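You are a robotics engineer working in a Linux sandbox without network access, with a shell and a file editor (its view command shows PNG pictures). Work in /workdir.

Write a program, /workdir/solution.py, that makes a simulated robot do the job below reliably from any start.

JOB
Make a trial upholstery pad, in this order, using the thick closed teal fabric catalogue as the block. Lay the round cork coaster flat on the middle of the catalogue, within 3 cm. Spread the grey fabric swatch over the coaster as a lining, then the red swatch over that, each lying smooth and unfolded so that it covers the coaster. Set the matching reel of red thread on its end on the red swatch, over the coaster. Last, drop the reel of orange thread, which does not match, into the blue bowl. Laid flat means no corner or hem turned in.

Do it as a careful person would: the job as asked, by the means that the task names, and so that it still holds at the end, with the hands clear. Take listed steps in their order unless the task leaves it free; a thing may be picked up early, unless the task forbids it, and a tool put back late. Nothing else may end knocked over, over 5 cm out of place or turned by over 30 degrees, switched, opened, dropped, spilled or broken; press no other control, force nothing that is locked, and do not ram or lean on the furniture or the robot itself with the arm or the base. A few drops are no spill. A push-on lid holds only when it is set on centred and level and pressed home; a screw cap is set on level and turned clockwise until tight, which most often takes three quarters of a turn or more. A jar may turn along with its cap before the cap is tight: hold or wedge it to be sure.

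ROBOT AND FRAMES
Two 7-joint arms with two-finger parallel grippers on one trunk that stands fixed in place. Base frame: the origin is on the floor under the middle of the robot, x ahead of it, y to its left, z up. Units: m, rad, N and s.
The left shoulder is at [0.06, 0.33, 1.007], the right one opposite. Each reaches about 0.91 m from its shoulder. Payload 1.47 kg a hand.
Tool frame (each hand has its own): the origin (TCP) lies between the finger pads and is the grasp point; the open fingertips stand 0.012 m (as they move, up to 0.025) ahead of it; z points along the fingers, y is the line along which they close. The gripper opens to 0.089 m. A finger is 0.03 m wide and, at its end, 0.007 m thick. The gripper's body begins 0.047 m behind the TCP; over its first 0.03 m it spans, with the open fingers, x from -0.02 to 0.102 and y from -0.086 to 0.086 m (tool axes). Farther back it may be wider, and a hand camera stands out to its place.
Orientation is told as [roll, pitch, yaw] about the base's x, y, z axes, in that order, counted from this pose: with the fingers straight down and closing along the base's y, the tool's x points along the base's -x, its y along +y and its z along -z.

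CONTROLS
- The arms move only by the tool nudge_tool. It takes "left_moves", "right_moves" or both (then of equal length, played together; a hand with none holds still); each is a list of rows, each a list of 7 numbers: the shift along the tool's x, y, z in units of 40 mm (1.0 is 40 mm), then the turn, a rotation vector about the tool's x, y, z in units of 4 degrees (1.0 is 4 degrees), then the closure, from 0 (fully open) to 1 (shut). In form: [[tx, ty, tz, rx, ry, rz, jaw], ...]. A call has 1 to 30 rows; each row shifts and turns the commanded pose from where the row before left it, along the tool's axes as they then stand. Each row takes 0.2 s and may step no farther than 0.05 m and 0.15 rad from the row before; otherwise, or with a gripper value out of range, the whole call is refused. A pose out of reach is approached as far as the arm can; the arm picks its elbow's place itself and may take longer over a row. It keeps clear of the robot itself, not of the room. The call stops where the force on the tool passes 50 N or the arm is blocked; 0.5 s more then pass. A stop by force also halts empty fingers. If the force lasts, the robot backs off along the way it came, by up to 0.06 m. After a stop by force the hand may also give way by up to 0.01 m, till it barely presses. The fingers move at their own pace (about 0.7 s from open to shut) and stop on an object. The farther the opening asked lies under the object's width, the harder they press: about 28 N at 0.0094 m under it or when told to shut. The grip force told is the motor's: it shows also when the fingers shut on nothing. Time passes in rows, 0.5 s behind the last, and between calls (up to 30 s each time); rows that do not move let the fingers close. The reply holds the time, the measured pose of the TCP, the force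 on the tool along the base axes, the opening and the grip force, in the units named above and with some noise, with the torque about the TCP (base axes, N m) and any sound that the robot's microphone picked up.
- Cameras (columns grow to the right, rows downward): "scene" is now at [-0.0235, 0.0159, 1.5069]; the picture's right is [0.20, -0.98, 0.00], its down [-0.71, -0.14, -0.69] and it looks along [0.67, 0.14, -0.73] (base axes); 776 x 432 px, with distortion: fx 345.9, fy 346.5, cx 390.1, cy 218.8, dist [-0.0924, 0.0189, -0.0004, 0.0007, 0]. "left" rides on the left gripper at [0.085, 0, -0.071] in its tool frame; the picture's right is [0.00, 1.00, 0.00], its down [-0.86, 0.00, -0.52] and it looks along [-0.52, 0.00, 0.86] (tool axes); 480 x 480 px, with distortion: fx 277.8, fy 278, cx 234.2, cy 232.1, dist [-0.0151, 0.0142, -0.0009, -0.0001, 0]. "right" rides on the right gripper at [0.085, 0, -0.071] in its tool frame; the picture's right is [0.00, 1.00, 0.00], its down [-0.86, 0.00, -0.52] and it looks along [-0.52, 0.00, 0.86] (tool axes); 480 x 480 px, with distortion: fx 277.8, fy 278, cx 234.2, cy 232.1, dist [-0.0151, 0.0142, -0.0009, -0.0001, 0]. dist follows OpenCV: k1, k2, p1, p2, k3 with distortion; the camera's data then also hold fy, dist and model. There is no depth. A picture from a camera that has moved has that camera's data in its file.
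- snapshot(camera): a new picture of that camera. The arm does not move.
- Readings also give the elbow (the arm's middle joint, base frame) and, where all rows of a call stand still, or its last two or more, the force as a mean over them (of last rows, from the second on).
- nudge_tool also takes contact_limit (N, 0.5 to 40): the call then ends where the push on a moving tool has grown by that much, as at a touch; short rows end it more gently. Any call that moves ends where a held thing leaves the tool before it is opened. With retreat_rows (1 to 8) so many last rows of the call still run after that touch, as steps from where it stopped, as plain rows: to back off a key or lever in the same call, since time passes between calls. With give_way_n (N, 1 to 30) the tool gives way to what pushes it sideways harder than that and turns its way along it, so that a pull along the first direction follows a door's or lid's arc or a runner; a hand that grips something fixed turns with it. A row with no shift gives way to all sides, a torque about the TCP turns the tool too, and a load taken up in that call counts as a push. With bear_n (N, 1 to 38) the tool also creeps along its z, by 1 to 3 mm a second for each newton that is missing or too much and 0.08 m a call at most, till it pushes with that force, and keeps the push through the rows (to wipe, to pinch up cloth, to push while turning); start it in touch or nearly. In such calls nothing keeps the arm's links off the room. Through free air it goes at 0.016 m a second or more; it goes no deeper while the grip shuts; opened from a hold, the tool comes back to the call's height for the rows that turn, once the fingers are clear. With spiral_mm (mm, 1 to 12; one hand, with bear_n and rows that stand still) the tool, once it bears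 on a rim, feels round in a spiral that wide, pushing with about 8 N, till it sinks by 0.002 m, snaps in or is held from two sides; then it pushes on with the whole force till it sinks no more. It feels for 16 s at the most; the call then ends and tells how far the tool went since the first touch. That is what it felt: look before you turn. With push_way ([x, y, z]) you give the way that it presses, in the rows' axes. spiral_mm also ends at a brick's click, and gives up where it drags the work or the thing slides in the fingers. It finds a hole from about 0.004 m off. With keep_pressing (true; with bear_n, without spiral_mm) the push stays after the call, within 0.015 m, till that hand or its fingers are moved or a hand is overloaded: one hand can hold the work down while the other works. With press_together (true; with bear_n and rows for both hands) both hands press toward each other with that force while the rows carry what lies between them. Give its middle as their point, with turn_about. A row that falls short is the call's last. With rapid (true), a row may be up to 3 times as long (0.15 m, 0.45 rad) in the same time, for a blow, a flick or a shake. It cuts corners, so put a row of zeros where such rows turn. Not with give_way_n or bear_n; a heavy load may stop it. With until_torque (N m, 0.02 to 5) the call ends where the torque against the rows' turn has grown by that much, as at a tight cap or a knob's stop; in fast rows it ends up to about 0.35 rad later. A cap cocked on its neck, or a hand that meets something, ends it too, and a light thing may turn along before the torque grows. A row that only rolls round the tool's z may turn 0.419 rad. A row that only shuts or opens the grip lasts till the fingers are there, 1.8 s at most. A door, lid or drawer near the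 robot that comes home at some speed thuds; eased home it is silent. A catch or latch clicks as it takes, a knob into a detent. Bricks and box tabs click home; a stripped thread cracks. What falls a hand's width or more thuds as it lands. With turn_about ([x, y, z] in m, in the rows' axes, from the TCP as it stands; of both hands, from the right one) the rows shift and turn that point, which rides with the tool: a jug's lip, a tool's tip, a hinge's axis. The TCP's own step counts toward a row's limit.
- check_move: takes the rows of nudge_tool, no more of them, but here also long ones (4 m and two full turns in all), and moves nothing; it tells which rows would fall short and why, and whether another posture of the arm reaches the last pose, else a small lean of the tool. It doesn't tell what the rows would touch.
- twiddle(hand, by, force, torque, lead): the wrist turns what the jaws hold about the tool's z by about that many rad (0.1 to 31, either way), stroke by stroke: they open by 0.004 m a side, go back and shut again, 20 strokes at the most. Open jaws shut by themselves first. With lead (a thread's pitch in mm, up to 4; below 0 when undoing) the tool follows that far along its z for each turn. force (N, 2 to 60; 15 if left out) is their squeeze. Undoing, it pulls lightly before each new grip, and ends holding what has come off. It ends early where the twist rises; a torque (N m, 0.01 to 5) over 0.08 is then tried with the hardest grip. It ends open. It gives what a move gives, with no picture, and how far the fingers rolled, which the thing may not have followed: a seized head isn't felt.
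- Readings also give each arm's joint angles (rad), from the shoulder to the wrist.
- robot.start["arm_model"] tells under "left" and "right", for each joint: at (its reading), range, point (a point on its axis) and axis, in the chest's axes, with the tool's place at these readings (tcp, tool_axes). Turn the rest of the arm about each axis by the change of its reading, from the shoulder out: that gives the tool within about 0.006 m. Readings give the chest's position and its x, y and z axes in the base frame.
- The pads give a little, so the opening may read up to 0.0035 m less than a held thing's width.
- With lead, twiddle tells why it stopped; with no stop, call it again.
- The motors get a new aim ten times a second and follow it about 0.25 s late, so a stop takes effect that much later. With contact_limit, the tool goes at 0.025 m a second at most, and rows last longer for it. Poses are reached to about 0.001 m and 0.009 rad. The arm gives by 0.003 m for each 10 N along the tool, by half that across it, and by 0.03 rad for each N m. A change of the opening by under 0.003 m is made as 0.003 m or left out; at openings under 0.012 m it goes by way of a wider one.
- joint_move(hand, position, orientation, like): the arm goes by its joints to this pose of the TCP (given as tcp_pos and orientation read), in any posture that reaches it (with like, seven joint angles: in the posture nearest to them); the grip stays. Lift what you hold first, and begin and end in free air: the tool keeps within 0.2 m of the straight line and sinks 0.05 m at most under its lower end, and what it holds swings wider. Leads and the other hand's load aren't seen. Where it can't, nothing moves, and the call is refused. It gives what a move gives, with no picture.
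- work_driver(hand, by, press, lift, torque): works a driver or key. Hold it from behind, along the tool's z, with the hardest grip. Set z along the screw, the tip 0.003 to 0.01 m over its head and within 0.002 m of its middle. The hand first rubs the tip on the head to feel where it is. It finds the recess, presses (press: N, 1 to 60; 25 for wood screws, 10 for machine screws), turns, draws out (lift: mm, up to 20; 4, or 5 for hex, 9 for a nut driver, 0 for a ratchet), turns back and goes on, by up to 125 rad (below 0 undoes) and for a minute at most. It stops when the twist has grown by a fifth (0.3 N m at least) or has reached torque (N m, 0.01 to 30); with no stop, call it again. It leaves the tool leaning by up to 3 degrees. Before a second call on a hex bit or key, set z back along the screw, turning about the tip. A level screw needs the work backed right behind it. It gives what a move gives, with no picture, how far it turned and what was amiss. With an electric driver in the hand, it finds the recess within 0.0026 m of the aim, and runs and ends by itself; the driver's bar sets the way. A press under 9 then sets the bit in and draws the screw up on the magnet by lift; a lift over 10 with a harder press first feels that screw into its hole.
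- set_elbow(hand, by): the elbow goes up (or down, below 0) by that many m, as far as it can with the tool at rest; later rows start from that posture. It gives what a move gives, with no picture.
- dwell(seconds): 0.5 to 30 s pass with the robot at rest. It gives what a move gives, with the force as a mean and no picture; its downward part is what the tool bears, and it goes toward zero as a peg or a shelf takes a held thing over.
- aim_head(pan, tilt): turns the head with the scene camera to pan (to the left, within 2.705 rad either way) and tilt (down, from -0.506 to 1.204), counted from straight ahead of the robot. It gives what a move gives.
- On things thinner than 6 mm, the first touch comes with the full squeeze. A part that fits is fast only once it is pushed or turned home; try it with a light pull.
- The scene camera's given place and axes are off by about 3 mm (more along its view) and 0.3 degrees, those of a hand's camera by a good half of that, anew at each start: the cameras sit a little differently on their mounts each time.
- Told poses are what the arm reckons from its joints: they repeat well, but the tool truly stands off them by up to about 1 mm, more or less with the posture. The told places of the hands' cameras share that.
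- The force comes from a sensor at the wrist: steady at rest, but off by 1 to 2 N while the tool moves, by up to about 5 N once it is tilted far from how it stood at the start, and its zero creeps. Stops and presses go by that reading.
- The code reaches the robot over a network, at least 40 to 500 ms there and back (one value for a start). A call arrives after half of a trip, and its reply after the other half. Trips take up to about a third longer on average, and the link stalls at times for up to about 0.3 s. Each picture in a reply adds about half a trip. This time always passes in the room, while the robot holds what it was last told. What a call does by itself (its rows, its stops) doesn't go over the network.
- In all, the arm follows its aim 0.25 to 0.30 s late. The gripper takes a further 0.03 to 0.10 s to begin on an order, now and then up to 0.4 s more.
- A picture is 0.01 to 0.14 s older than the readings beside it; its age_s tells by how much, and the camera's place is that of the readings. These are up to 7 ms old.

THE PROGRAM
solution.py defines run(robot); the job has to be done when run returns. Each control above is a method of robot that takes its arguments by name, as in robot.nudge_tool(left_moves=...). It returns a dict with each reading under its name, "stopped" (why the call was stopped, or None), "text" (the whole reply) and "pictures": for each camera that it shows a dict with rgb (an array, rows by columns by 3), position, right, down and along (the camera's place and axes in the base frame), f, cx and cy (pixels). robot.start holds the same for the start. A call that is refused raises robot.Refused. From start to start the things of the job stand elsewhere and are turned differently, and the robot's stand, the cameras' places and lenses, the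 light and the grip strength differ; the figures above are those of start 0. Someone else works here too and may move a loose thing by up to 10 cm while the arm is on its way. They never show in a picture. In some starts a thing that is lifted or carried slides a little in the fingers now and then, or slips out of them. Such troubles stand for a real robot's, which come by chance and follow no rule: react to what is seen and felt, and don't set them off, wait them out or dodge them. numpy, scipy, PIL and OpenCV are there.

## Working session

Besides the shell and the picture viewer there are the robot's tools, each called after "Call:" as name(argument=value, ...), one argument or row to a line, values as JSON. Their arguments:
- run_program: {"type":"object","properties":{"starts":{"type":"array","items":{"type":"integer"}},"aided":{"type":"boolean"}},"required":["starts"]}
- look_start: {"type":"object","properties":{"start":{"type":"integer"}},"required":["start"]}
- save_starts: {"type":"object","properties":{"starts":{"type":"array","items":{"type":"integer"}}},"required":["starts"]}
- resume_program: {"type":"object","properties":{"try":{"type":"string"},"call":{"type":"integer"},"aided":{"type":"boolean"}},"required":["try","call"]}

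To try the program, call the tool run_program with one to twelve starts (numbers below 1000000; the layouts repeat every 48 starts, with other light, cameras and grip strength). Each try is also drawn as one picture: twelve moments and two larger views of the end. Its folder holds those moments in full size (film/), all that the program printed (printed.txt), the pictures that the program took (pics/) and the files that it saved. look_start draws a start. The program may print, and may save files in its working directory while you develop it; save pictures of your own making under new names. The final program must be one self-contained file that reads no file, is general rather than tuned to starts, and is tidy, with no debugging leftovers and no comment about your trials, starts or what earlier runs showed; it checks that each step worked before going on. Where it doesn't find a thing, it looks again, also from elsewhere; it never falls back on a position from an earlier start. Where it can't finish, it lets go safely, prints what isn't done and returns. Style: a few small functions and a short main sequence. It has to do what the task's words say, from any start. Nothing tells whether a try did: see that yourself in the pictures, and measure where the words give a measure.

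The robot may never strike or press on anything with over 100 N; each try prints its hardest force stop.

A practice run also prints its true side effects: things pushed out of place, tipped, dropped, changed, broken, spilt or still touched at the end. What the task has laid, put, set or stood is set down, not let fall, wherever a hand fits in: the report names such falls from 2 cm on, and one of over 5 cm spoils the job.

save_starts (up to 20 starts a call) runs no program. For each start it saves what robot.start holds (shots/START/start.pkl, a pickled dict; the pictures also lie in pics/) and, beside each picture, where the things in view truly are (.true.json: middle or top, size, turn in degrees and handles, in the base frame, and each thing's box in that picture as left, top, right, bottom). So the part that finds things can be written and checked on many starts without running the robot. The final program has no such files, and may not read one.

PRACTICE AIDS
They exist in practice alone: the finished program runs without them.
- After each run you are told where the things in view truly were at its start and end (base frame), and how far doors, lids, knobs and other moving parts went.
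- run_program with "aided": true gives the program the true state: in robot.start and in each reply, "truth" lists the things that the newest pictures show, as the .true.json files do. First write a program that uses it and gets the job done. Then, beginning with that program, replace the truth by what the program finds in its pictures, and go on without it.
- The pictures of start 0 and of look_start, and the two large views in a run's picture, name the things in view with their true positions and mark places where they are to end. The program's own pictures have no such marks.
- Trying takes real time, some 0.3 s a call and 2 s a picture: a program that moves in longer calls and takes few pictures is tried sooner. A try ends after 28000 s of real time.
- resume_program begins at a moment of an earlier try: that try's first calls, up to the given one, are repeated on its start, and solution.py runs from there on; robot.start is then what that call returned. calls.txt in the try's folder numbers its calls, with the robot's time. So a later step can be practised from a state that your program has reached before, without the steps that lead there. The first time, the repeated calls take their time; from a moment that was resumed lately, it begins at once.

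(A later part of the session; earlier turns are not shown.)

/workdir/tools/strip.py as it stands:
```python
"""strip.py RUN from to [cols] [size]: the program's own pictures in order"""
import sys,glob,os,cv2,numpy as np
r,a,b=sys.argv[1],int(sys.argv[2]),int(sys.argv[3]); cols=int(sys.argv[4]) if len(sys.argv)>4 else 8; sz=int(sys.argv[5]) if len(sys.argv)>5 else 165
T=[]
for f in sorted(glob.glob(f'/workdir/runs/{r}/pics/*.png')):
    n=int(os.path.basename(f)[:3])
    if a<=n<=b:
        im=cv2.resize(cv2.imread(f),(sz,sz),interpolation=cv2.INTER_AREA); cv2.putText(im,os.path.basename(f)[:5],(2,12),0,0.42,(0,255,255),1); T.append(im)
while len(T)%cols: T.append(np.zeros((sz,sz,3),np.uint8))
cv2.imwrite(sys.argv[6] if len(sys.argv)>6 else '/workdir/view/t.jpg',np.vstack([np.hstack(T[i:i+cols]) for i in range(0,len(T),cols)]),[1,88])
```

```bash
cd /workdir && python3 tools/strip.py 055_start227 95 340 8 200; cat src/f_cloth.py
```

```text
# ---------------------------------------------------------------- the swatches

PINCH_OPENING = 0.027
PINCH_OFFSET = 0.04                 # from the swatch's middle towards one hem
PINCH_LEAN = rad(35)
PINCH_FORCE = 8.0
SPRING_BACK = 0.006                 # the opening pleat pushes the swatch back by this much
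# The fingertips' way when draping: along the pull from the goal's middle, and above it.
DRAPE = [(-0.065, 0.15), (-0.065, 0.12), (-0.045, 0.095), (-0.0125, 0.0735),
         (0.014, 0.047), (0.03, 0.023), (0.037, 0.006)]

# A hand at the hem that lies along way from the middle, leaning to one side of that way.
Pinch = namedtuple("Pinch", "arm side middle way")


def pinch_pose(pinch, along=PINCH_OFFSET, above=0.0):
    axes = aim(pinch.way - pinch.side * np.pi / 2, PINCH_LEAN)
    return tips_at(pinch.middle + along * heading(pinch.way) + above * UP, axes, 0.0)


def find_hem(view, thing, near, way):
    """Where a swatch's middle would be, told only by the hem that lies along way from it."""
    half = thing.patches[0]._replace(outline=lambda x, y: np.where(x > 0.015, SQUARE(x, y), np.inf))
    return view.find(thing._replace(patches=[half], least_score=0.5), near, 0.05, way)


def lies_open(view, thing, swatch):
    """Whether a swatch has its full width and reaches into all four corners of its square."""
    x, y = grid(0.1, 0.001)
    colour, _ = view.plan(view.layer(thing.patches[0].colour), swatch.at + 0.002 * UP, 0.1, 0.001)
    along = np.array([x * np.cos(way) + y * np.sin(way) for way in swatch.turn + QUARTERS])
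    cloth = along[:, blur(colour * (along.max(axis=0) < SWATCH / 2), 2) > 0.45]
    return all((cloth[k] + cloth[k - 1] > SWATCH - 0.02).any() and np.ptp(cloth[k]) > SWATCH - 0.009 for k in range(4))


def ease_of_taking(bench, pinch):
    on_book = [CATALOGUE] if pinch.middle[2] > TABLE else []
    return bench.merit(pinch.arm, [pinch_pose(pinch), pinch_pose(pinch, 0.0, 0.15)], PINCH_OPENING, on_book)


def choose_pinches(bench, arms, thing, hems, goal):
    """How to take a swatch by one of its hems, and how to lay it square with the catalogue."""
    def taking(pinch):
        spot = pinch.middle + PINCH_OFFSET * heading(pinch.way)
        on_an_edge = abs(bench.outside(CATALOGUE, spot)) < 0.025
        on_both = thing is GREY and bench.over(RED, spot, 0.02)
        creased = sum(gap(spot, crease) < 0.03 for crease in bench.creases)
        return ease_of_taking(bench, pinch) - on_an_edge - on_both - 0.12 * creased

    def laying(pinch):
        poses = [pinch_pose(pinch, *DRAPE[i]) for i in (1, -1)]
        return bench.merit(pinch.arm, poses, PINCH_OPENING, [CATALOGUE])

    plans = []
    for arm, side, hem in product(arms, (1, -1), hems):
        take = Pinch(arm, side, hem.at, hem.turn)
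        lay = max((Pinch(arm, side, goal, way) for way in bench.seen[CATALOGUE.name].turn + QUARTERS), key=laying)
        plans.append((taking(take) + laying(lay) + 0.3 * hem.score, take, lay))
    return max(plans, key=lambda plan: plan[0])[1:]


def reach_for_hem(pinch):
    arm, clear = pinch.arm, TABLE + BOOK_H + 0.018 - pinch.middle[2]
    arm.move((*pinch_pose(pinch, above=clear + 0.05), PINCH_OPENING), pinch_pose(pinch, above=clear))
    arm.press_evenly(clear + 0.012, PINCH_FORCE)


def pinch_up(pinch):
    """Pinch a pleat and lift until the swatch hangs free."""
    arm = pinch.arm
    arm.bear_down(PINCH_FORCE, *[(arm.pos, arm.axes, 0.0)] * 4)
    if arm.width < 0.0014:
        raise Setback("too little cloth was pinched")
    arm.move(pinch_pose(pinch, -0.01, 0.15), step=0.02)


def drape(pinch):
    """Land the free hem first and draw the swatch out over the pinch's middle."""
    pinch.arm.move(pinch_pose(pinch, *DRAPE[0]), step=0.02)
    pinch.arm.move(*[pinch_pose(pinch, *point) for point in DRAPE[1:]], step=0.01)


def drape_over_coaster(bench, thing, pinch):
    """Drape, and peel the swatch off again as long as it lies askew. Returns whether it lies well."""
    arm = pinch.arm
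    arm.move(pinch_pose(pinch, *DRAPE[0]), step=0.02)
    correction = bench.glance(CATALOGUE, arm)
    goal = bench.ground(pinch.middle + correction) + SPRING_BACK * heading(pinch.way)
    for tolerance in 0.005, 0.006, 0.008, 0.011:
        pinch = pinch._replace(middle=pinch.middle + correction)
        drape(pinch)
        lying = find_hem(arm.view(unseen=0.5), thing._replace(turns=30), goal, pinch.way + np.pi)
        if lying and lying.score > 0.56 and gap(lying.at, goal) < tolerance:
            return True
        arm.move(*[pinch_pose(pinch, *point) for point in DRAPE[::-1]], step=0.015)
        if not lying:
            break
        correction = goal - lying.at
    return False


def release_and_pat(arm):
    """Let the pleat go and press it flat."""
    place = arm.pos
    arm.move(*[(place, arm.axes, opening) for opening in (0.013, 0.02, 0.03, 0.04)])
    arm.shift(0.03 * UP, step=0.02)
    arm.grip(0)
    arm.move((place + 0.009 * UP, arm.axes))
    arm.touch_down(0.03, force=4.0)
    arm.move((arm.pos + 0.02 * UP, arm.axes), (arm.pos + 0.1 * UP, arm.axes, OPEN))


def four_hems(swatch):
    return [swatch._replace(turn=swatch.turn + quarter) for quarter in QUARTERS]


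def true_hems(view, thing, swatch):
    """The hems of a swatch that is not flat, without the one opposite the clearest, which may be a fold."""
    hems = [find_hem(view, thing, hem.at, hem.turn) or hem._replace(score=0.0) for hem in four_hems(swatch)]
    clearest = np.argmax([hem.score for hem in hems])
    return [hems[clearest - k] for k in (0, 1, 3)]


def layer_below(thing):
    """The step that comes before spreading this swatch, and what it lays."""
    return (lay_coaster, COASTER) if thing is GREY else (spread, GREY)


def choose_jutting_pinch(bench, arm, thing, swatch):
    """A pinch that has both fingertips on the swatch where it juts out over the layer below."""
    view, cell = bench.latest_view, 0.002
    x, y = grid(0.11, cell)
    points = swatch.at + np.dstack([x, y, 0 * x])
    cloth = blur(view.plan(view.layer(thing.patches[0].colour), swatch.at, 0.11, cell)[0], 1) > 0.5
    cloth &= bench.outside(thing, points) < 0
    beyond_book = bench.outside(CATALOGUE, points)
    room = np.min([cell * cv2.distanceTransform(np.uint8(cloth), cv2.DIST_L2, 3),
                   bench.outside(layer_below(thing)[1], points), np.maximum(-beyond_book, beyond_book - 0.025)], axis=0)
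    plans = []
    for azimuth in AZIMUTHS:
        finger = np.round((PINCH_OPENING / 2 + 0.003) / cell * heading(azimuth + np.pi / 2)[:2]).astype(int)
        fit = np.min([np.roll(room, k * finger, (0, 1)) for k in (-1, 0, 1)], axis=0)
        spot = bench.ground(points.reshape(-1, 3)[fit.argmax()])
        way = bearing(spot - swatch.at)
        pinch = Pinch(arm, wrap(way - azimuth) / (np.pi / 2), spot - PINCH_OFFSET * heading(way), way)
        plans.append((5 * min(fit.max(), 0.015) + ease_of_taking(bench, pinch), pinch))
    return max(plans, key=lambda plan: plan[0])[1]


def put_back(bench, thing, pinch):
    """Lay the held swatch in its old place, and see that the layer below has stayed."""
    pinch = pinch._replace(middle=bench.first_seen[thing.name].at)
    drape(pinch)
    release_and_pat(pinch.arm)
    bench.expect(thing, pinch.middle)
    bench.creases.append(pinch.middle + PINCH_OFFSET * heading(pinch.way))
    persist(bench, *layer_below(thing))


def spread(bench, thing):
    """Lay a swatch flat over the coaster. One that lies badly there goes back to its old place first."""
    bench.where(thing)
    arm = choose_pinches(bench, bench.arms, thing, four_hems(bench.seen[thing.name]), bench.where(COASTER))[0].arm
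    goal = bench.pad(arm)
    handled = thing.name in bench.first_seen
    swatch = bench.locate(thing._replace(least_score=0.3) if handled else thing, arm)
    flat = lies_open(bench.latest_view, thing, swatch)
    centred = bench.over(thing, goal, 0.001 - COASTER_R)
    if flat and centred and bench.latest_view.share("cork", goal, COASTER_R) < 0.02:
        return True
    if bench.over(layer_below(thing)[1], swatch.at, SWATCH / 2):
        take, lay = choose_jutting_pinch(bench, arm, thing, swatch), None
        reach_for_hem(take)
    else:
        level = flat and abs(bench.outside(CATALOGUE, swatch.at)) > 0.06
        hems = four_hems(swatch) if level else true_hems(bench.latest_view, thing, swatch)
        take, lay = choose_pinches(bench, [arm], thing, hems, goal)
        reach_for_hem(take)
        if level and bench.glance(thing, arm).any():
            raise Setback(f"the {thing.name} has been moved")
    pinch_up(take)
    if lay and drape_over_coaster(bench, thing, lay):
        release_and_pat(arm)
        bench.expect(thing, goal)
    else:
        put_back(bench, thing, take)
    return False
```

View /workdir/view/t.jpg

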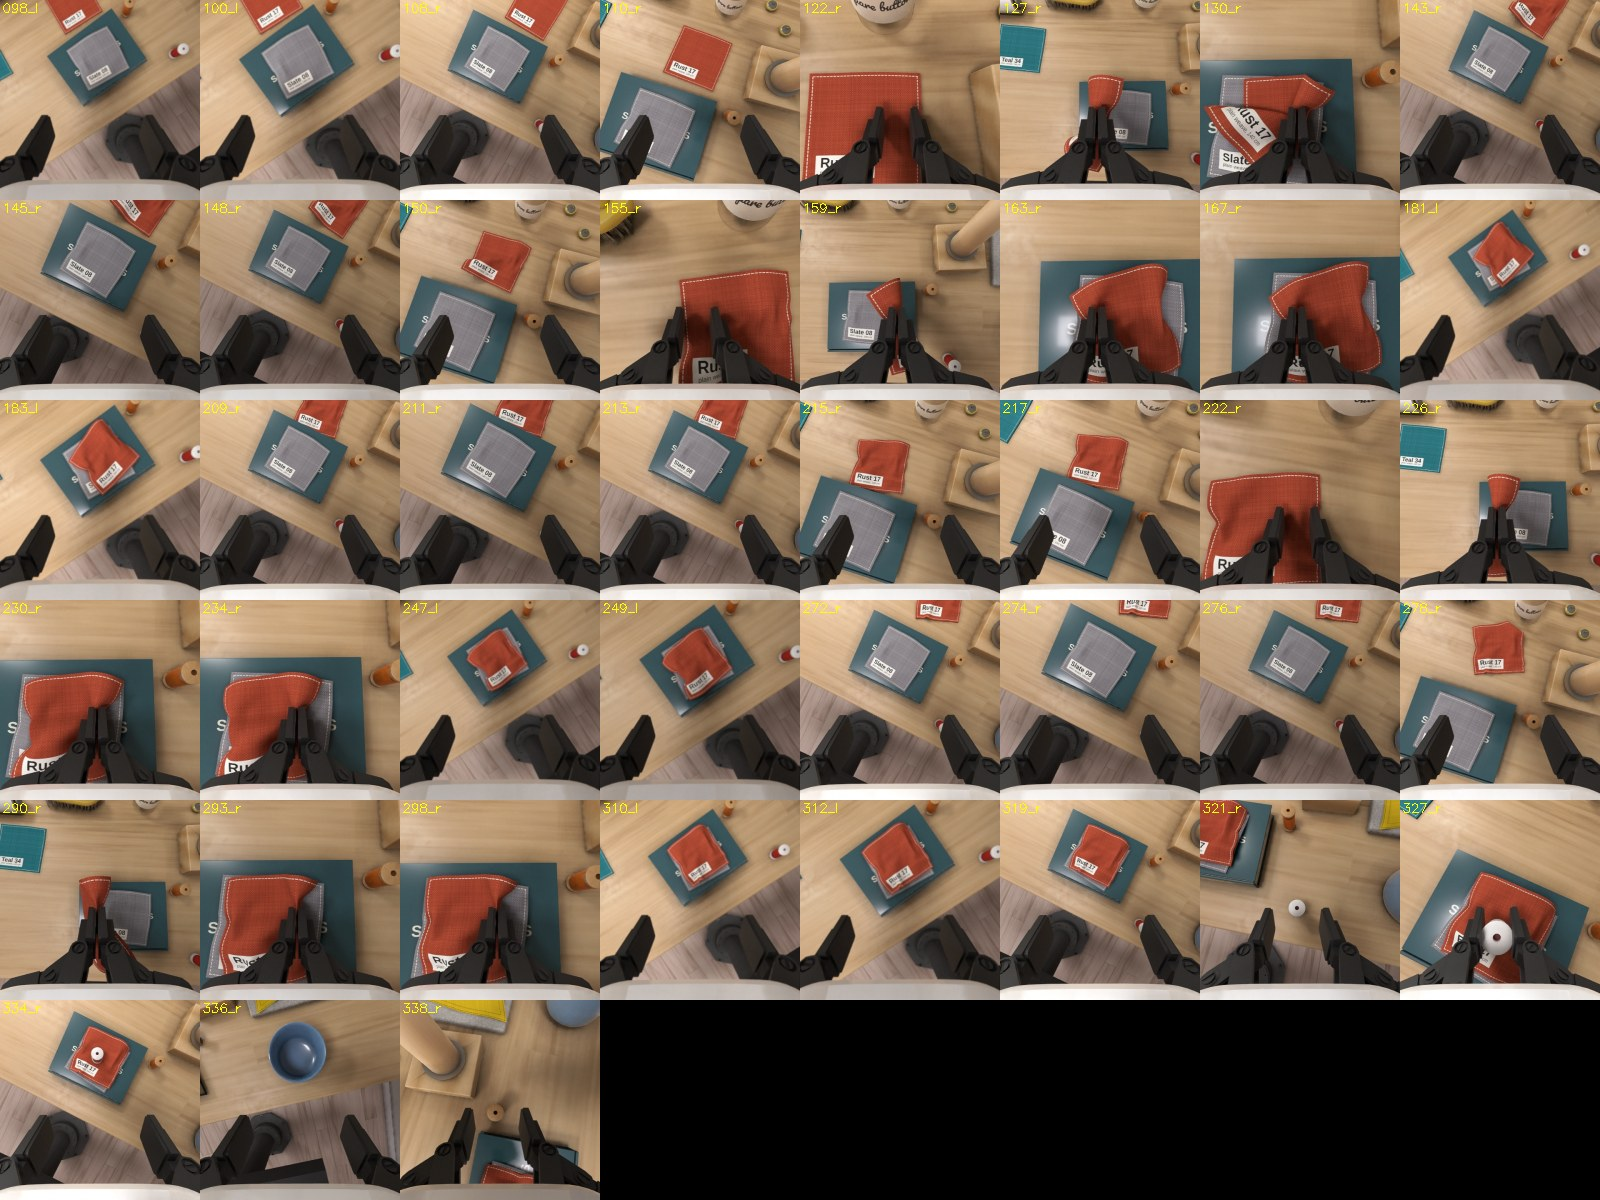

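```bash
cd /workdir && sed -n 105,145p runs/055_start227/calls.txt | cut -c1-220; python3 - <<'E'
import cv2,numpy as np
T=[cv2.imread(f'/workdir/runs/055_start227/pics/{n}_right.png') for n in (110,122,127,130)]
cv2.imwrite('/workdir/view/t.jpg',np.vstack([np.hstack(T[:2]),np.hstack(T[2:])]),[1,90])
E
```

```text
105 211.7 s nudge_tool
106 214.5 s nudge_tool
107 219.4 s nudge_tool
108 222.0 s nudge_tool
109 223.1 s nudge_tool
110 224.5 s nudge_tool
111 225.7 s nudge_tool
112 227.9 s nudge_tool
113 229.3 s nudge_tool
114 231.8 s nudge_tool
115 232.1 s snapshot
116 233.9 s nudge_tool
117 234.2 s snapshot
118 235.8 s nudge_tool
119 236.0 s snapshot
120 239.0 s nudge_tool
121 239.4 s snapshot
122 242.0 s nudge_tool
123 246.3 s nudge_tool
124 248.2 s nudge_tool
125 248.4 s snapshot
126 252.3 s nudge_tool
127 254.8 s nudge_tool
128 257.5 s nudge_tool
129 257.8 s snapshot
130 259.0 s nudge_tool
131 264.0 s nudge_tool
132 264.2 s snapshot
133 268.6 s nudge_tool
134 269.7 s nudge_tool
135 274.7 s nudge_tool
136 274.9 s snapshot
137 277.5 s nudge_tool
138 278.8 s nudge_tool
139 280.2 s nudge_tool
140 281.1 s nudge_tool
141 283.4 s nudge_tool
142 284.7 s nudge_tool
143 287.1 s nudge_tool
144 290.0 s joint_move
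145 292.0 s joint_move
```

View /workdir/view/t.jpg

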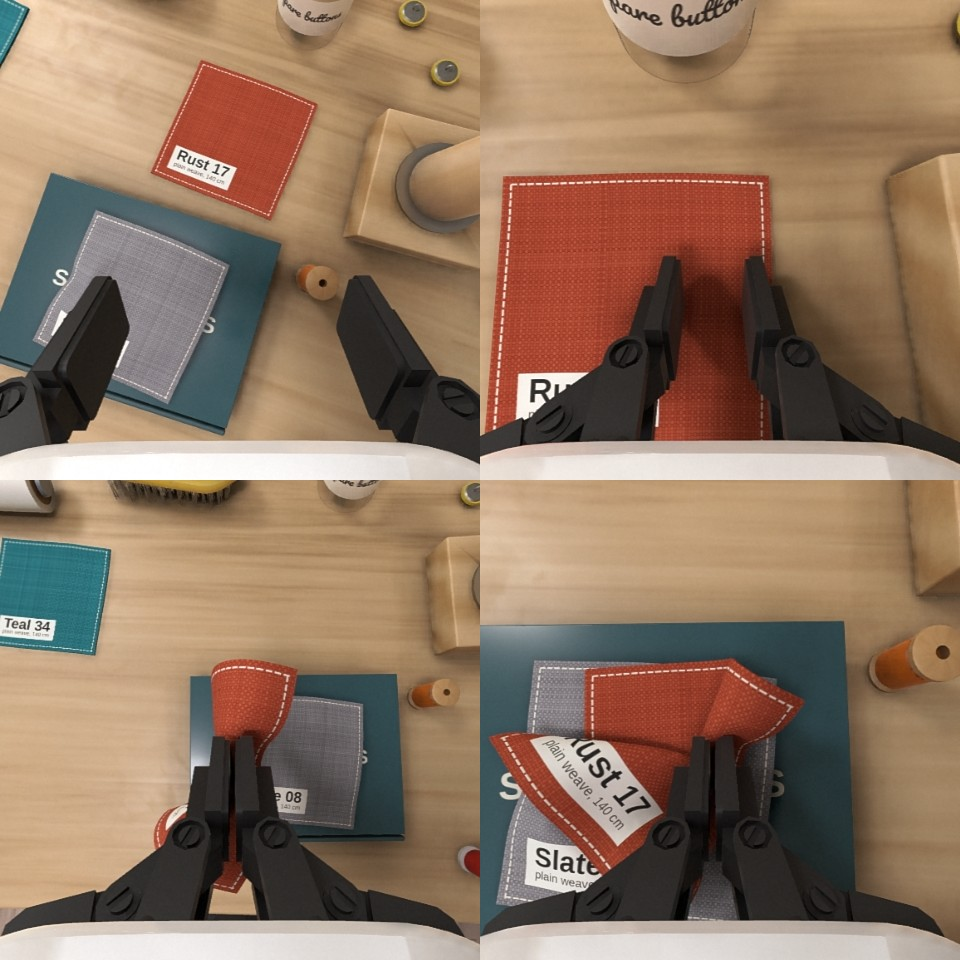

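```bash
cd /workdir && cat src/a_base.py src/b_arm.py src/h_main.py; cat build.sh; ls dev tools
```

```text
"""Make a trial upholstery pad: coaster, grey swatch, red swatch and red reel on the
catalogue, then the orange reel into the bowl."""
from collections import namedtuple
from contextlib import suppress
from itertools import product

import cv2
import numpy as np
from scipy.spatial.transform import Rotation

TABLE = 0.75                        # height of the table top
BOOK_H = 0.028
BOOK = (0.22, 0.173)
COASTER_R, COASTER_H = 0.05, 0.006
SWATCH = 0.13
REEL_R, REEL_H = 0.014, 0.043
BOWL_R, BOWL_H = 0.065, 0.085

OPEN = 0.0888                       # widest opening of the jaws
CAMERA = np.array([0.085, 0.0, -0.071])
UP = np.array([0.0, 0.0, 1.0])
FINGERS_DOWN = np.diag([-1.0, 1.0, -1.0])
rad = np.radians
norm = np.linalg.norm
AZIMUTHS = rad(np.arange(-180, 180, 15))
QUARTERS = rad([0, 90, 180, 270])


class Setback(Exception):
    """A move went wrong; the step can be taken up again."""


class Trouble(Exception):
    """A step cannot be finished."""


# ---------------------------------------------------------------- geometry

def heading(angle):
    return np.array([np.cos(angle), np.sin(angle), 0.0])


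def bearing(vector):
    return np.arctan2(vector[1], vector[0])


def wrap(angle, period=2 * np.pi):
    return (angle + period / 2) % period - period / 2


def at_height(point, z):
    return np.array([point[0], point[1], z])


def gap(a, b):
    """Horizontal distance."""
    return norm(np.subtract(a, b)[..., :2], axis=-1)


def aim(azimuth, lean=0.0, spin=0.0):
    """Tool axes with the fingers leaning towards azimuth; without spin the camera is on that side."""
    return Rotation.from_euler("ZYZ", [azimuth, -lean, np.pi + spin]).as_matrix() @ FINGERS_DOWN


def attitude(axes):
    """The azimuth and the lean of tool axes without spin."""
    return bearing(axes[:, 1]) + np.pi / 2, np.arctan2(axes[2, 0], -axes[2, 2])


def tip_ahead(width):
    """How far the fingertips stand ahead of the TCP at this opening."""
    return np.interp(width, [0, 0.02, 0.04, 0.06, 0.08, OPEN], [0.0244, 0.0254, 0.0243, 0.0214, 0.0158, 0.0124])


def tips_at(point, axes, width):
    """The pose that puts the lowest edge of the fingertips at point."""
    low_side = -0.015 if axes[2, 0] > 0.02 else 0.0
    return point - axes @ [low_side, 0, tip_ahead(width)], axes


# ---------------------------------------------------------------- the arms

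class Arm:
    """One arm, moved by poses (position, axes[, opening]) in the base frame."""

    def __init__(self, robot, side):
        self.robot, self.side = robot, side
        self.sign = 1 if side == "left" else -1
        self.shoulder = np.array([0.06, 0.33 * self.sign, 1.007])
        self.read(robot.start)
        self.pos, self.axes, self.opening = self.true_pos, self.true_axes, self.width

    def read(self, reply):
        self.true_pos = np.array(reply[self.side + "_tcp_pos"])
        self.true_axes = Rotation.from_euler("xyz", reply[self.side + "_orientation"]).as_matrix() @ FINGERS_DOWN
        self.width = reply[self.side + "_width"]
        self.torque = np.array(reply[self.side + "_ft_torque"])
        self.elbow_roll = reply[self.side + "_joint angles"][2]

    def outward(self, point):
        return bearing(point - self.shoulder)

    def twist(self, pos, axes):
        """How far the hand is turned away from pointing outward."""
        return wrap(attitude(axes)[0] - self.outward(pos))

    def sweep(self, start, end):
        """Poses from start to end that keep the jaws level and never turn the hand towards the shoulder."""
        first, last = [[*pos, self.twist(pos, axes), attitude(axes)[1]] for pos, axes in (start, end)]
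        return [(row[:3], aim(self.outward(row[:3]) + row[3], row[4])) for row in np.linspace(first, last, 5)]

    def wrist(self, pos, axes):
        """Where the wrist is from the shoulder, and how much farther the arm could stretch."""
        wrist = pos - 0.247 * axes[:, 2] - self.shoulder
        along = wrist @ axes[:, 2]
        return wrist, 0.64 - np.hypot(along, norm(wrist - along * axes[:, 2]) - 0.076)

    def slack(self, pos, axes, *_):
        """How far (m) a pose lies inside the arm's comfortable range."""
        wrist, spare = self.wrist(pos, axes)
        return min(spare, norm(wrist[:2]) - 0.22)

    def within_reach(self, pos, axes):
        """The position, drawn in towards the shoulder if the arm is too short for it."""
        wrist, spare = self.wrist(pos, axes)
        return pos + min(spare + 0.002, 0) * heading(bearing(wrist))

    def rows(self, poses, step):
        """The nudge rows that lead through the poses, each with the pose at its end."""
        pos, axes, opening = self.pos, self.axes, self.opening
        for goal, goal_axes, *rest in poses:
            goal = self.within_reach(goal, goal_axes)
            turn = Rotation.from_matrix(axes.T @ goal_axes).as_rotvec()
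            count = int(max(norm(goal - pos) / step, norm(turn) / min(0.13, 5 * step))) + 1
            shift, widen = (goal - pos) / count, ((rest[0] if rest else opening) - opening) / count
            for _ in range(count):
                opening += widen
                row = [*(axes.T @ shift / 0.04), *np.degrees(turn / count / 4), np.clip(1 - opening / OPEN, 0, 1)]
                pos, axes = pos + shift, axes @ Rotation.from_rotvec(turn / count).as_matrix()
                yield [float(x) for x in row], (pos, axes, opening)

    def move(self, *poses, step=0.04, **options):
        """Go straight through the poses, at step metres a row. Returns whether a contact_limit ended it."""
        plan = list(self.rows(poses, step))
        for first in range(0, len(plan), 30):
            rows, ends = zip(*plan[first:first + 30])
            reply = self.robot.nudge_tool(**{self.side + "_moves": list(rows)}, **options)
            self.read(reply)
            self.pos, self.axes, self.opening = ends[-1]
            if reply["stopped"] or norm(self.pos - self.true_pos) > 0.003:
                self.pos = self.true_pos
            if Rotation.from_matrix(self.axes.T @ self.true_axes).magnitude() > 0.02:
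                self.axes = self.true_axes
            if reply["stopped"] and "contact_limit" in options and "left the tool" not in reply["text"]:
                return True
            if reply["stopped"]:
                raise Setback(reply["stopped"])
        return False

    def shift(self, vector, **options):
        return self.move((self.pos + vector, self.axes), **options)

    def grip(self, opening):
        return self.move((self.pos, self.axes, opening))

    def bear_down(self, force, *poses):
        """Build up a downward push, then keep it while going through the poses."""
        self.move(*[(self.pos, self.axes)] * 6, *poses, step=0.008, bear_n=force, push_way=(-self.axes[2]).tolist())
        self.pos = self.true_pos

    def holds(self, thickness):
        """Whether the shut fingers have something of about this thickness between them."""
        return self.opening < thickness and 0.4 * thickness < self.width < 1.3 * thickness + 0.006

    def touch_down(self, depth, force=2.0):
        """Sink gently by depth at most. Returns whether something was touched."""
        return self.shift(-depth * UP, step=0.003, contact_limit=force)

    def press_evenly(self, depth, force):
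        """Touch down and push, rolling the hand until both fingertips bear alike."""
        idle, way = self.torque, heading(attitude(self.axes)[0])
        if not self.touch_down(depth):
            raise Setback("the fingers found nothing to press on")
        for _ in range(5):
            self.bear_down(force)
            tipping = (self.torque - idle) @ way
            if abs(tipping) < 0.006 * force:
                break
            self.move((self.pos, Rotation.from_rotvec(0.1 * tipping * way).as_matrix() @ self.axes))

    def let_go(self):
        """Open a little, rise clear and open wide."""
        self.move((self.pos, self.axes, self.width + 0.009), (self.pos, self.axes, self.width + 0.023))
        self.move((self.pos + 0.05 * UP, self.axes), (self.pos + 0.12 * UP, self.axes, OPEN), step=0.02)

    def swing(self, pos, axes):
        """Go by the joints, through free air, into the natural posture for a pose."""
        camera_side = wrap(bearing(axes[:, 0]) - self.outward(pos))
        like = [-self.sign * self.outward(pos), 0.2, 0.0, 2.0, 0.0, 1.0, self.sign * camera_side]
        angles = Rotation.from_matrix(axes @ FINGERS_DOWN).as_euler("xyz")
        self.read(self.robot.joint_move(hand=self.side, position=pos.tolist(), orientation=angles.tolist(),
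                                        like=[float(x) for x in like]))
        arrived = norm(pos - self.true_pos) < 0.005
        self.pos, self.axes = (pos, axes) if arrived else (self.true_pos, self.true_axes)

    def view_pose(self, target, height):
        """A pose whose camera has the target in the part of its picture above the fingers."""
        azimuth = self.outward(target)
        lean = np.interp(gap(target, self.shoulder), [0.4, 0.85], rad([12, 40]))
        axes = aim(azimuth, lean)
        eye = target + height * (UP - heading(azimuth) * np.tan(lean - rad(14)))
        return eye - axes @ CAMERA, axes

    def raised(self, azimuth):
        """A pose high above the table and near the shoulder."""
        return at_height(self.shoulder + 0.38 * heading(azimuth), 1.08), aim(azimuth, rad(10))

    def swing_round(self, azimuth):
        """Go to a raised pose, in arcs that are short enough for the joints to find a way."""
        start = self.outward(self.pos)
        for way in np.linspace(start, azimuth, int(abs(azimuth - start) / rad(100)) + 2)[1:]:
            self.swing(*self.raised(way))

    def rise(self):
        """Get up into free air, from where the arm can be swung."""
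        if abs(self.axes[2, 1]) > 0.5:
            self.move((at_height(self.pos, max(self.pos[2], 0.98)), self.axes))
        elif self.pos[2] < 1.05 or gap(self.pos, self.shoulder) > 0.55:
            self.move(self.raised(self.outward(self.pos)))

    def view(self, unseen=0.0):
        reply = self.robot.snapshot(camera=self.side)
        return View(reply["pictures"][self.side], self.width, unseen)



# ---------------------------------------------------------------- the job

# Each step looks first and returns True if it sees its work done; else it does one round of work.
STEPS = [("lay the coaster on the catalogue", lay_coaster, COASTER),
         ("spread the grey swatch", spread, GREY),
         ("spread the red swatch", spread, RED),
         ("stand the red reel on the pad", stand_reel, RED_REEL),
         ("drop the orange reel into the bowl", drop_reel, ORANGE_REEL)]


def persist(bench, step, thing):
    for _ in range(16):
        try:
            if step(bench, thing):
                return
        except (Setback, bench.robot.Refused):
            bench.free_hands(thing)
    raise Trouble(f"the {thing.name} does not come to its place")


def run(robot):
    bench, to_do = Bench(robot), list(STEPS)
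    try:
        bench.scan(bench.survey([CATALOGUE, COASTER, GREY, RED, RED_REEL, ORANGE_REEL, BOWL]))
        while to_do:
            persist(bench, *to_do[0][1:])
            del to_do[0]
    except (Trouble, Setback, robot.Refused) as trouble:
        print(f"Stopped: {trouble}. Not done: {'; '.join(name for name, *_ in to_do)}.")
    for arm in bench.arms:
        with suppress(Setback, robot.Refused):
            bench.park(arm)
#!/bin/bash
# build.sh dev [extra.py] | final
cd /workdir
if [ "$1" = dev ]; then cat src/*.py $2 dev/harness.py > solution.py; else cat src/*.py > solution.py; fi
python3 -c "import ast;ast.parse(open('solution.py').read())"
dev:
collect.py
e1.py
e2.py
e3.py
e4.py
e5.py
e6.py
e7.py
e8.py
force_back.py
harness.py
inject.py
lib.py
s1.py
x1.py
x2.py
x3.py
x4.py
x5.py
x6.py
x7.py
x8.py
x9.py

tools:
bias.py
cam.py
data.py
drapes.py
drapeset.py
ed.py
endt.py
evalsee.py
hem.py
inj.sh
lib.py
liftstat.py
mont.py
openck.py
pads.py
pick.py
plancheck.py
stats.py
stats2.py
stats3.py
story.sh
strip.py
tint.py
top.py
truth.py
verdict.sh
views.py
```

```bash
cd /workdir && cat src/d_bench.py; cat dev/harness.py dev/force_back.py
```

```text
# ---------------------------------------------------------------- keeping track of the table

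def outline_of_hand(opening):
    """Points on the fingers, their linkage, the camera and the wrist, in the tool's frame."""
    half = opening / 2
    parts = [((-0.015, 0.015), half + 0.007, tip_ahead(opening)), ((-0.015, 0.015), half + 0.015, -0.01),
             ((-0.02, 0.02), half + 0.05, -0.045), ((-0.02, 0.102), 0.03, -0.047),
             ((-0.06, -0.04), 0.04, -0.075), ((-0.06, 0.05), 0.04, -0.125), ((-0.13, 0.05), 0.05, -0.25)]
    return np.array([[x, y * k, z] for xs, y, z in parts for x in np.linspace(*xs, 5) for k in (-1, -0.5, 0.5, 1)])


class Bench:
    """The two arms at the table, and where each thing was last seen."""

    def __init__(self, robot):
        self.robot = robot
        self.arms = self.left, self.right = Arm(robot, "left"), Arm(robot, "right")
        self.ahead = robot.start["head pan, tilt"][0]
        self.seen, self.first_seen = {}, {}
        self.latest_view = None
        self.parked = set()
        self.misses, self.creases = [], []
        self.coaster_offset = np.zeros(3)

    def park(self, arm):
        if arm not in self.parked:
            arm.rise()
            arm.swing_round(self.ahead + arm.sign * rad(70))
            self.parked.add(arm)

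    def bring(self, arm, target):
        """Have this arm alone over the table."""
        self.park(self.right if arm is self.left else self.left)
        if arm in self.parked or abs(arm.elbow_roll) > 0.6 or abs(arm.axes[2, 1]) > 0.5:
            if arm not in self.parked:
                arm.rise()
            arm.swing_round(arm.outward(target))
            self.parked.discard(arm)

    def nearest_arm(self, point):
        return min(self.arms, key=lambda arm: gap(point, arm.shoulder))

    def outside(self, thing, points):
        """How far points lie outside a thing's outline, seen from above."""
        at, turn, _ = self.seen[thing.name]
        along, across = (points - at) @ heading(turn), (points - at) @ heading(turn + np.pi / 2)
        return thing.patches[0].outline(along, across)

    def over(self, thing, point, margin=0.0):
        return thing.name in self.seen and self.outside(thing, point) < margin

    def ground(self, point):
        """The place on the table or the catalogue that lies under a point."""
        return at_height(point, TABLE + BOOK_H * self.over(CATALOGUE, point))

    def footing(self, point):
        """The same, but on top of the finished pad where that is in the way."""
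        return self.ground(point) + (COASTER_H + 0.002) * UP * self.over(COASTER, point, 0.012)

    def clearance(self, points, ignore=()):
        """The least distance of the points from the things that stand on the table."""
        things = [t for t in (CATALOGUE, BOWL, RED_REEL, ORANGE_REEL) if t.name in self.seen and t not in ignore]
        return min((np.maximum(self.outside(t, points), points[:, 2] - self.seen[t.name].at[2] - t.height).min()
                    for t in things), default=1.0)

    def merit(self, arm, poses, opening, ignore=()):
        """Zero for poses that are well in range, natural and clear of everything; less otherwise."""
        points = np.vstack([pos + outline_of_hand(opening) @ axes.T for pos, axes in poses])
        twist = max(abs(arm.twist(*pose)) for pose in poses)
        slack = min(arm.slack(*pose) for pose in poses)
        return (min(slack - 0.03, 0) + 4 * min(slack, 0) + 3 * min(self.clearance(points, ignore) - 0.015, 0)
                - 0.005 * twist - 0.1 * max(twist - rad(100), 0))

    def note(self, view, thing, near, reach):
        """Find a thing in a view, on whatever it rests, and remember it."""
        reel = thing.name.endswith("reel")
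        found = view.find(thing._replace(least_score=thing.least_score / 2), near, reach, self.ahead)
        if found:
            rest = self.footing(found.at) if reel else self.ground(found.at)
            found = view.find(thing, found.at if thing in (CATALOGUE, BOWL) else rest, 0.04, self.ahead)
        if found and 0.2 < gap(found.at, self.nearest_arm(found.at).shoulder) < (0.86 if reel else 0.95):
            self.seen[thing.name] = found
            return found
        return thing.toppled and self.note(view, thing.toppled, near, reach)

    def expect(self, thing, place):
        """Remember where to look for a thing that has been handled."""
        self.seen[thing.name] = Sighting(self.ground(place), self.ahead, 0.0)

    def view(self, arm, target, height):
        self.bring(arm, target)
        arm.move(arm.view_pose(target, height))
        self.latest_view = arm.view()
        return self.latest_view

    def survey(self, things):
        """Look over the whole table with the head. Returns the things that were not found."""
        for arm in self.arms:
            self.park(arm)
        self.robot.aim_head(pan=self.ahead, tilt=0.85)
        view = View(self.robot.snapshot(camera="scene")["pictures"]["scene"])
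        middle = at_height(0.6 * heading(self.ahead), TABLE)
        return [thing for thing in things if not self.note(view, thing, middle, 0.7)]

    def scan(self, things):
        """Look for things with the hands' cameras, place by place. Returns those still missing."""
        for across, along in (0.3, 0.55), (0.2, 0.75), (0.0, 0.5), (-0.1, 0.75), (-0.3, 0.5), (-0.5, 0.6):
            if things:
                spot = at_height(along * heading(self.ahead) + across * heading(self.ahead + np.pi / 2), TABLE)
                view = self.view(self.nearest_arm(spot), spot, 0.42)
                things = [thing for thing in things if not self.note(view, thing, spot, 0.4)]
        return things

    def search(self, thing):
        if self.survey([thing]) and self.scan([thing]):
            raise Trouble(f"the {thing.name} is not to be found within reach")

    def where(self, thing):
        if thing.name not in self.seen:
            self.search(thing)
        return self.seen[thing.name].at

    def locate(self, thing, arm):
        """A fresh sighting from right above the thing. If the head is misled twice, the hands' cameras search."""
        for attempt in range(6):
            last = self.where(thing)
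            found = self.note(self.view(arm, last, 0.21 + thing.height + thing.size / 2), thing, last, 0.2)
            if found and gap(found.at, last) < 0.04:
                self.first_seen.setdefault(thing.name, found)
                return found
            if not found:
                del self.seen[thing.name]
                if attempt % 2:
                    self.scan([thing])
        raise Trouble(f"the {thing.name} cannot be made out")

    def glance(self, thing, arm):
        """Look past the fingers from close by. Returns how far the thing has been moved since it was last seen."""
        last = self.seen[thing.name]
        half_hidden = thing._replace(turns=min(thing.turns, 60), least_score=min(thing.least_score, 0.5))
        found = arm.view(unseen=0.5).find(half_hidden, last.at, 0.13, last.turn)
        if not found or gap(found.at, last.at) < 0.015:
            return np.zeros(3)
        self.seen[thing.name] = found
        return found.at - last.at

    def pad(self, arm):
        """The middle of the coaster's top, once it lies on the catalogue."""
        self.expect(COASTER, self.locate(CATALOGUE, arm).at + self.coaster_offset)
        return self.where(COASTER) + COASTER_H * UP

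    def free_hands(self, thing):
        """After a setback: set down whatever is still held, rise clear and note where the thing was left."""
        for arm in set(self.arms) - self.parked:
            self.expect(thing, arm.pos)
            with suppress(Setback):
                if arm.opening < 0.001 < arm.width:
                    arm.touch_down(arm.pos[2] - TABLE)
            with suppress(Setback):
                arm.let_go()


# ======== development harness (not part of the final program)
import json as _json, pickle as _pickle, time as _time, traceback as _tb
np.set_printoptions(precision=3, suppress=True, linewidth=200)
_run = run
_LOG = open('log.txt', 'w')
_state = {'truth': [], 't': 0, 'n': 0, 'views': []}
def _log(*a):
    print(f"[{_state['n']:3d} {_state['t']:6.1f}]", *a, file=_LOG); _LOG.flush()
_NAMES = {'catalogue': 'fabric catalogue', 'coaster': 'coaster', 'grey swatch': 'fabric swatch', 'red swatch': 'fabric swatch', 'bowl': 'slop bowl',
          'red reel': 'thread spool', 'orange reel': 'thread spool', "reel's hole": 'thread spool'}
class _Spy:
    def __init__(s, robot): s._r = robot; s.start = robot.start; s.Refused = robot.Refused
    def __getattr__(s, name):
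        def call(**kw):
            _state['n'] += 1
            try: r = getattr(s._r, name)(**kw)
            except s.Refused as e:
                _log('REFUSED', name, str(e)[:300]); raise
            _state['t'] = r.get('t', _state['t'])
            if name == 'snapshot':
                _state['truth'] = r.get('truth', [])
                p = dict(r['pictures'][kw['camera']]); p['rgb'] = cv2.imencode('.png', p['rgb'])[1]
                _state['views'].append((_state['n'], kw['camera'], p, _state['truth'], r.get(kw['camera'] + '_width')))
            extra = [l for l in r['text'].split('\n') if not l.startswith(('t:', 'left_', 'right_', 'chest', 'head pan', 'taken', 'left joints', 'right joints')) and 'changed by as much' not in l]
            side = kw.get('hand') or ('left' if 'left_moves' in kw else 'right' if 'right_moves' in kw else None)
            if side:
                opt = {k: v for k, v in kw.items() if k in ('contact_limit', 'bear_n')}
                if opt or _state.get('phase') == 'reach_for_hem': opt['T'] = np.array(r[side + '_ft_torque'])
                _log(' ', name[:5], side[0], np.array(r[side + '_tcp_pos']), 'w', r[side + '_width'], 'F', np.round(r[side + '_contact_force'], 1), 'q', np.round(r[side + '_joint angles'], 1), 'el', round(r[side + '_elbow'][2], 2), opt or '', ('!! ' + ' | '.join(extra)[:260]) if extra else '')
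            return r
        return call
_find = View.find
def _spy_find(self, thing, near, reach, facing=0.0):
    f = _find(self, thing._replace(least_score=0), near, reach, facing)
    ts = [t for t in _state['truth'] if t['name'] == _NAMES.get(thing.name) and 'centre' in t]
    note = ''
    if ts:
        t = min(ts, key=lambda t: gap(t['centre'], f.at))
        note = f"err {np.round((f.at - t['centre'])[:2] * 1000)} " + ' '.join(f'{k}={t[k]}' for k in ('centre', 'tilt', 'lies_open', 'top_z') if k in t)
    _log('SEE', thing.name, f'{f.score:.2f}', 'ok' if f.score >= thing.least_score else 'NO', f.at, f'{np.degrees(f.turn):.0f}', note)
    return f if f.score >= thing.least_score else None
View.find = _spy_find
def _trace(name):
    fn = globals()[name]
    def wrapped(*a, **k):
        _log('>>', name, a[2].name if name == 'persist' else ''); _state['phase'] = name
        outer = _state.get('step')
        if name == 'persist': _state['step'] = a[2].name
        try: out = fn(*a, **k)
        except (Setback, Trouble) as e:
            _log('<< RAISED', name, repr(e)); raise
        if name == 'persist': _state['step'] = outer
        if name == 'grasp': _log('<< grip lean', round(np.degrees(attitude(out.axes)[1])), 'twist', round(np.degrees(a[0].twist(out.point, out.axes))), 'w', a[0].width, 'top', out.top)
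        if isinstance(out, (bool, np.bool_)): _log('<<', name, out)
        return out
    globals()[name] = wrapped
for _n in ('reach_for_hem push_coaster drag_coaster scoop_coaster set_coaster_down pinch_up drape drape_over_coaster release_and_pat lies_open peel_off put_back take_reel take_toppled_reel take_upturned_reel upper_end grasp carry_reel persist' + ' ' + globals().get('_EXTRA', '')).split():
    if _n in globals(): _trace(_n)
def _verdict_full(robot):
    robot.aim_head(pan=robot.start['head pan, tilt'][0], tilt=0.85); robot.snapshot(camera='scene')
    T = _state['truth']; P = lambda t: np.array(t.get('centre', t.get('top')))
    last = lambda name: [t for v in _state['views'] for t in v[3] if t['name'] == name][-1]
    book, co, bowl = P(last('fabric catalogue')), P(last('coaster')), P(last('slop bowl'))
    out = f'coaster {gap(book, co) * 1000:.0f}'; ok = gap(book, co) < 0.025
    sw = sorted((t for t in T if t['name'] == 'fabric swatch' and gap(P(t), co) < 0.07), key=lambda t: P(t)[2]); ok &= len(sw) == 2
    for t in sw:
        c = np.array(t['own_corners'])[:, :2]; e = np.roll(c, -1, 0) - c; d = co[:2] - c
        m = (abs(e[:, 0] * d[:, 1] - e[:, 1] * d[:, 0]) / norm(e, axis=1)).min() - 0.05
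        out += f" | margin {m * 1000:.0f} open {t['lies_open']} top {t['top_z']}"; ok &= m > 0 and t['lies_open'] > 0.97
    sp = [t for t in T if t['name'] == 'thread spool'] + [t for v in _state['views'][-2:-1] for t in v[3] if t['name'] == 'thread spool']
    r = min(sp, key=lambda t: gap(P(t), co)); o = min(sp, key=lambda t: gap(P(t), bowl))
    out += f" | reel {gap(P(r), co) * 1000:.0f} tilt {r['tilt']} | bowl {gap(P(o), bowl) * 1000:.0f}"; ok &= gap(P(r), co) < 0.025 and r['tilt'] < 5 and gap(P(o), bowl) < 0.05
    text = open('log.txt').read()
    _log('VERDICT', 'GOOD' if ok else 'BAD', out, '| setbacks', text.count('RAISED'), 'slips', text.count('): the held thing left the tool; the commanded pose is now the measured one\')'), 'drapes', text.count('>> drape '), 'pinches', text.count('>> pinch_up'))
def run(robot):
    try: globals().get('_experiment', _run)(_Spy(robot))
    except Exception:
        _log(_tb.format_exc()); print(_tb.format_exc()[-600:])
    try: globals().get("_verdict", _verdict_full)(_Spy(robot))
    except Exception: _log(_tb.format_exc())
    _pickle.dump(_state['views'], open('views.pkl', 'wb'))

# dev only: every swatch goes back to its old place once
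def _experiment(robot):
    g = globals(); real = g['drape_over_coaster']; done = set()
    def once(bench, thing, pinch):
        if thing.name in done: return real(bench, thing, pinch)
        done.add(thing.name)
        pinch.arm.move(pinch_pose(pinch, *DRAPE[0]), step=0.02)
        _log('!!!! forced put-back')
        return False
    g['drape_over_coaster'] = once
    STEPS[3:] = []
    _run(robot)
```

```bash
cd /workdir && cat dev/x9.py | head -60; cat tools/drapes.py; cat runs/055_start227/pics/130_right.json | head -50; python3 - <<'E'
import cv2,numpy as np
T=[cv2.imread(f'/workdir/runs/055_start227/pics/{n}.png') for n in ('150_right','155_right','163_right','183_left','217_right','249_left')]
cv2.imwrite('/workdir/view/t.jpg',np.vstack([np.hstack(T[:3]),np.hstack(T[3:])]),[1,90])
E
```

```text
def _experiment(robot):
    bench = Bench(robot)
    bench.scan(bench.survey([CATALOGUE, COASTER, GREY, RED, RED_REEL, ORANGE_REEL, BOWL]))
    with suppress(Setback): lay_coaster(bench, COASTER)
def _verdict(robot): pass
import sys; sys.path.insert(0,'/workdir/tools')
from lib import *
import pickle
def cases(pats):
    for run in runs(*pats):
        try: L=log(run); V={v[0]:v for v in views(run)}
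        except Exception as e: continue
        ph=None; k=0
        for l in L:
            if '>> drape_over_coaster' in l: ph='d'; k=0
            elif '>> release' in l or '>> put_back' in l or 'RAISED' in l: ph=None
            m=re.match(r'\[\s*(\d+) .*SEE (grey|red) swatch ([\d.]+) (?:ok|NO) \[\s*([-\d.]+)\s+([-\d.]+)\s+([-\d.]+)\s*\] (-?\d+) .*centre=\[(.*)\] lies_open=([\d.]+) top_z=([\d.]+)',l)
            if m and ph:
                k+=1; n=int(m[1]); yield run,n,V[n],m[2],float(m[3]),np.array([float(m[i]) for i in (4,5,6)]),np.radians(float(m[7])),float(m[9]),float(m[10]),k
if __name__=='__main__':
    C=list(cases(sys.argv[1:])); pickle.dump(C,open('/tmp/drapes.pkl','wb')); print(len(C))
    for col in 'grey','red':
        print(col,' '.join(f'{c[4]:.2f}/{c[7]:.2f}' for c in sorted(C,key=lambda c:c[4]) if c[3]==col and c[0]!='029_start38'))
{"position": [0.6471, -0.0762, 0.9258], "right": [0.0281, -0.9996, 0.0], "down": [-0.9971, -0.028, -0.0696], "along": [0.0696, 0.0019, -0.9975], "f": 277.8, "cx": 234.2, "cy": 232.1, "fy": 278.0, "dist": [-0.0151, 0.0142, -0.0009, -0.0001, 0], "model": "radial", "age_s": 0.094}
```

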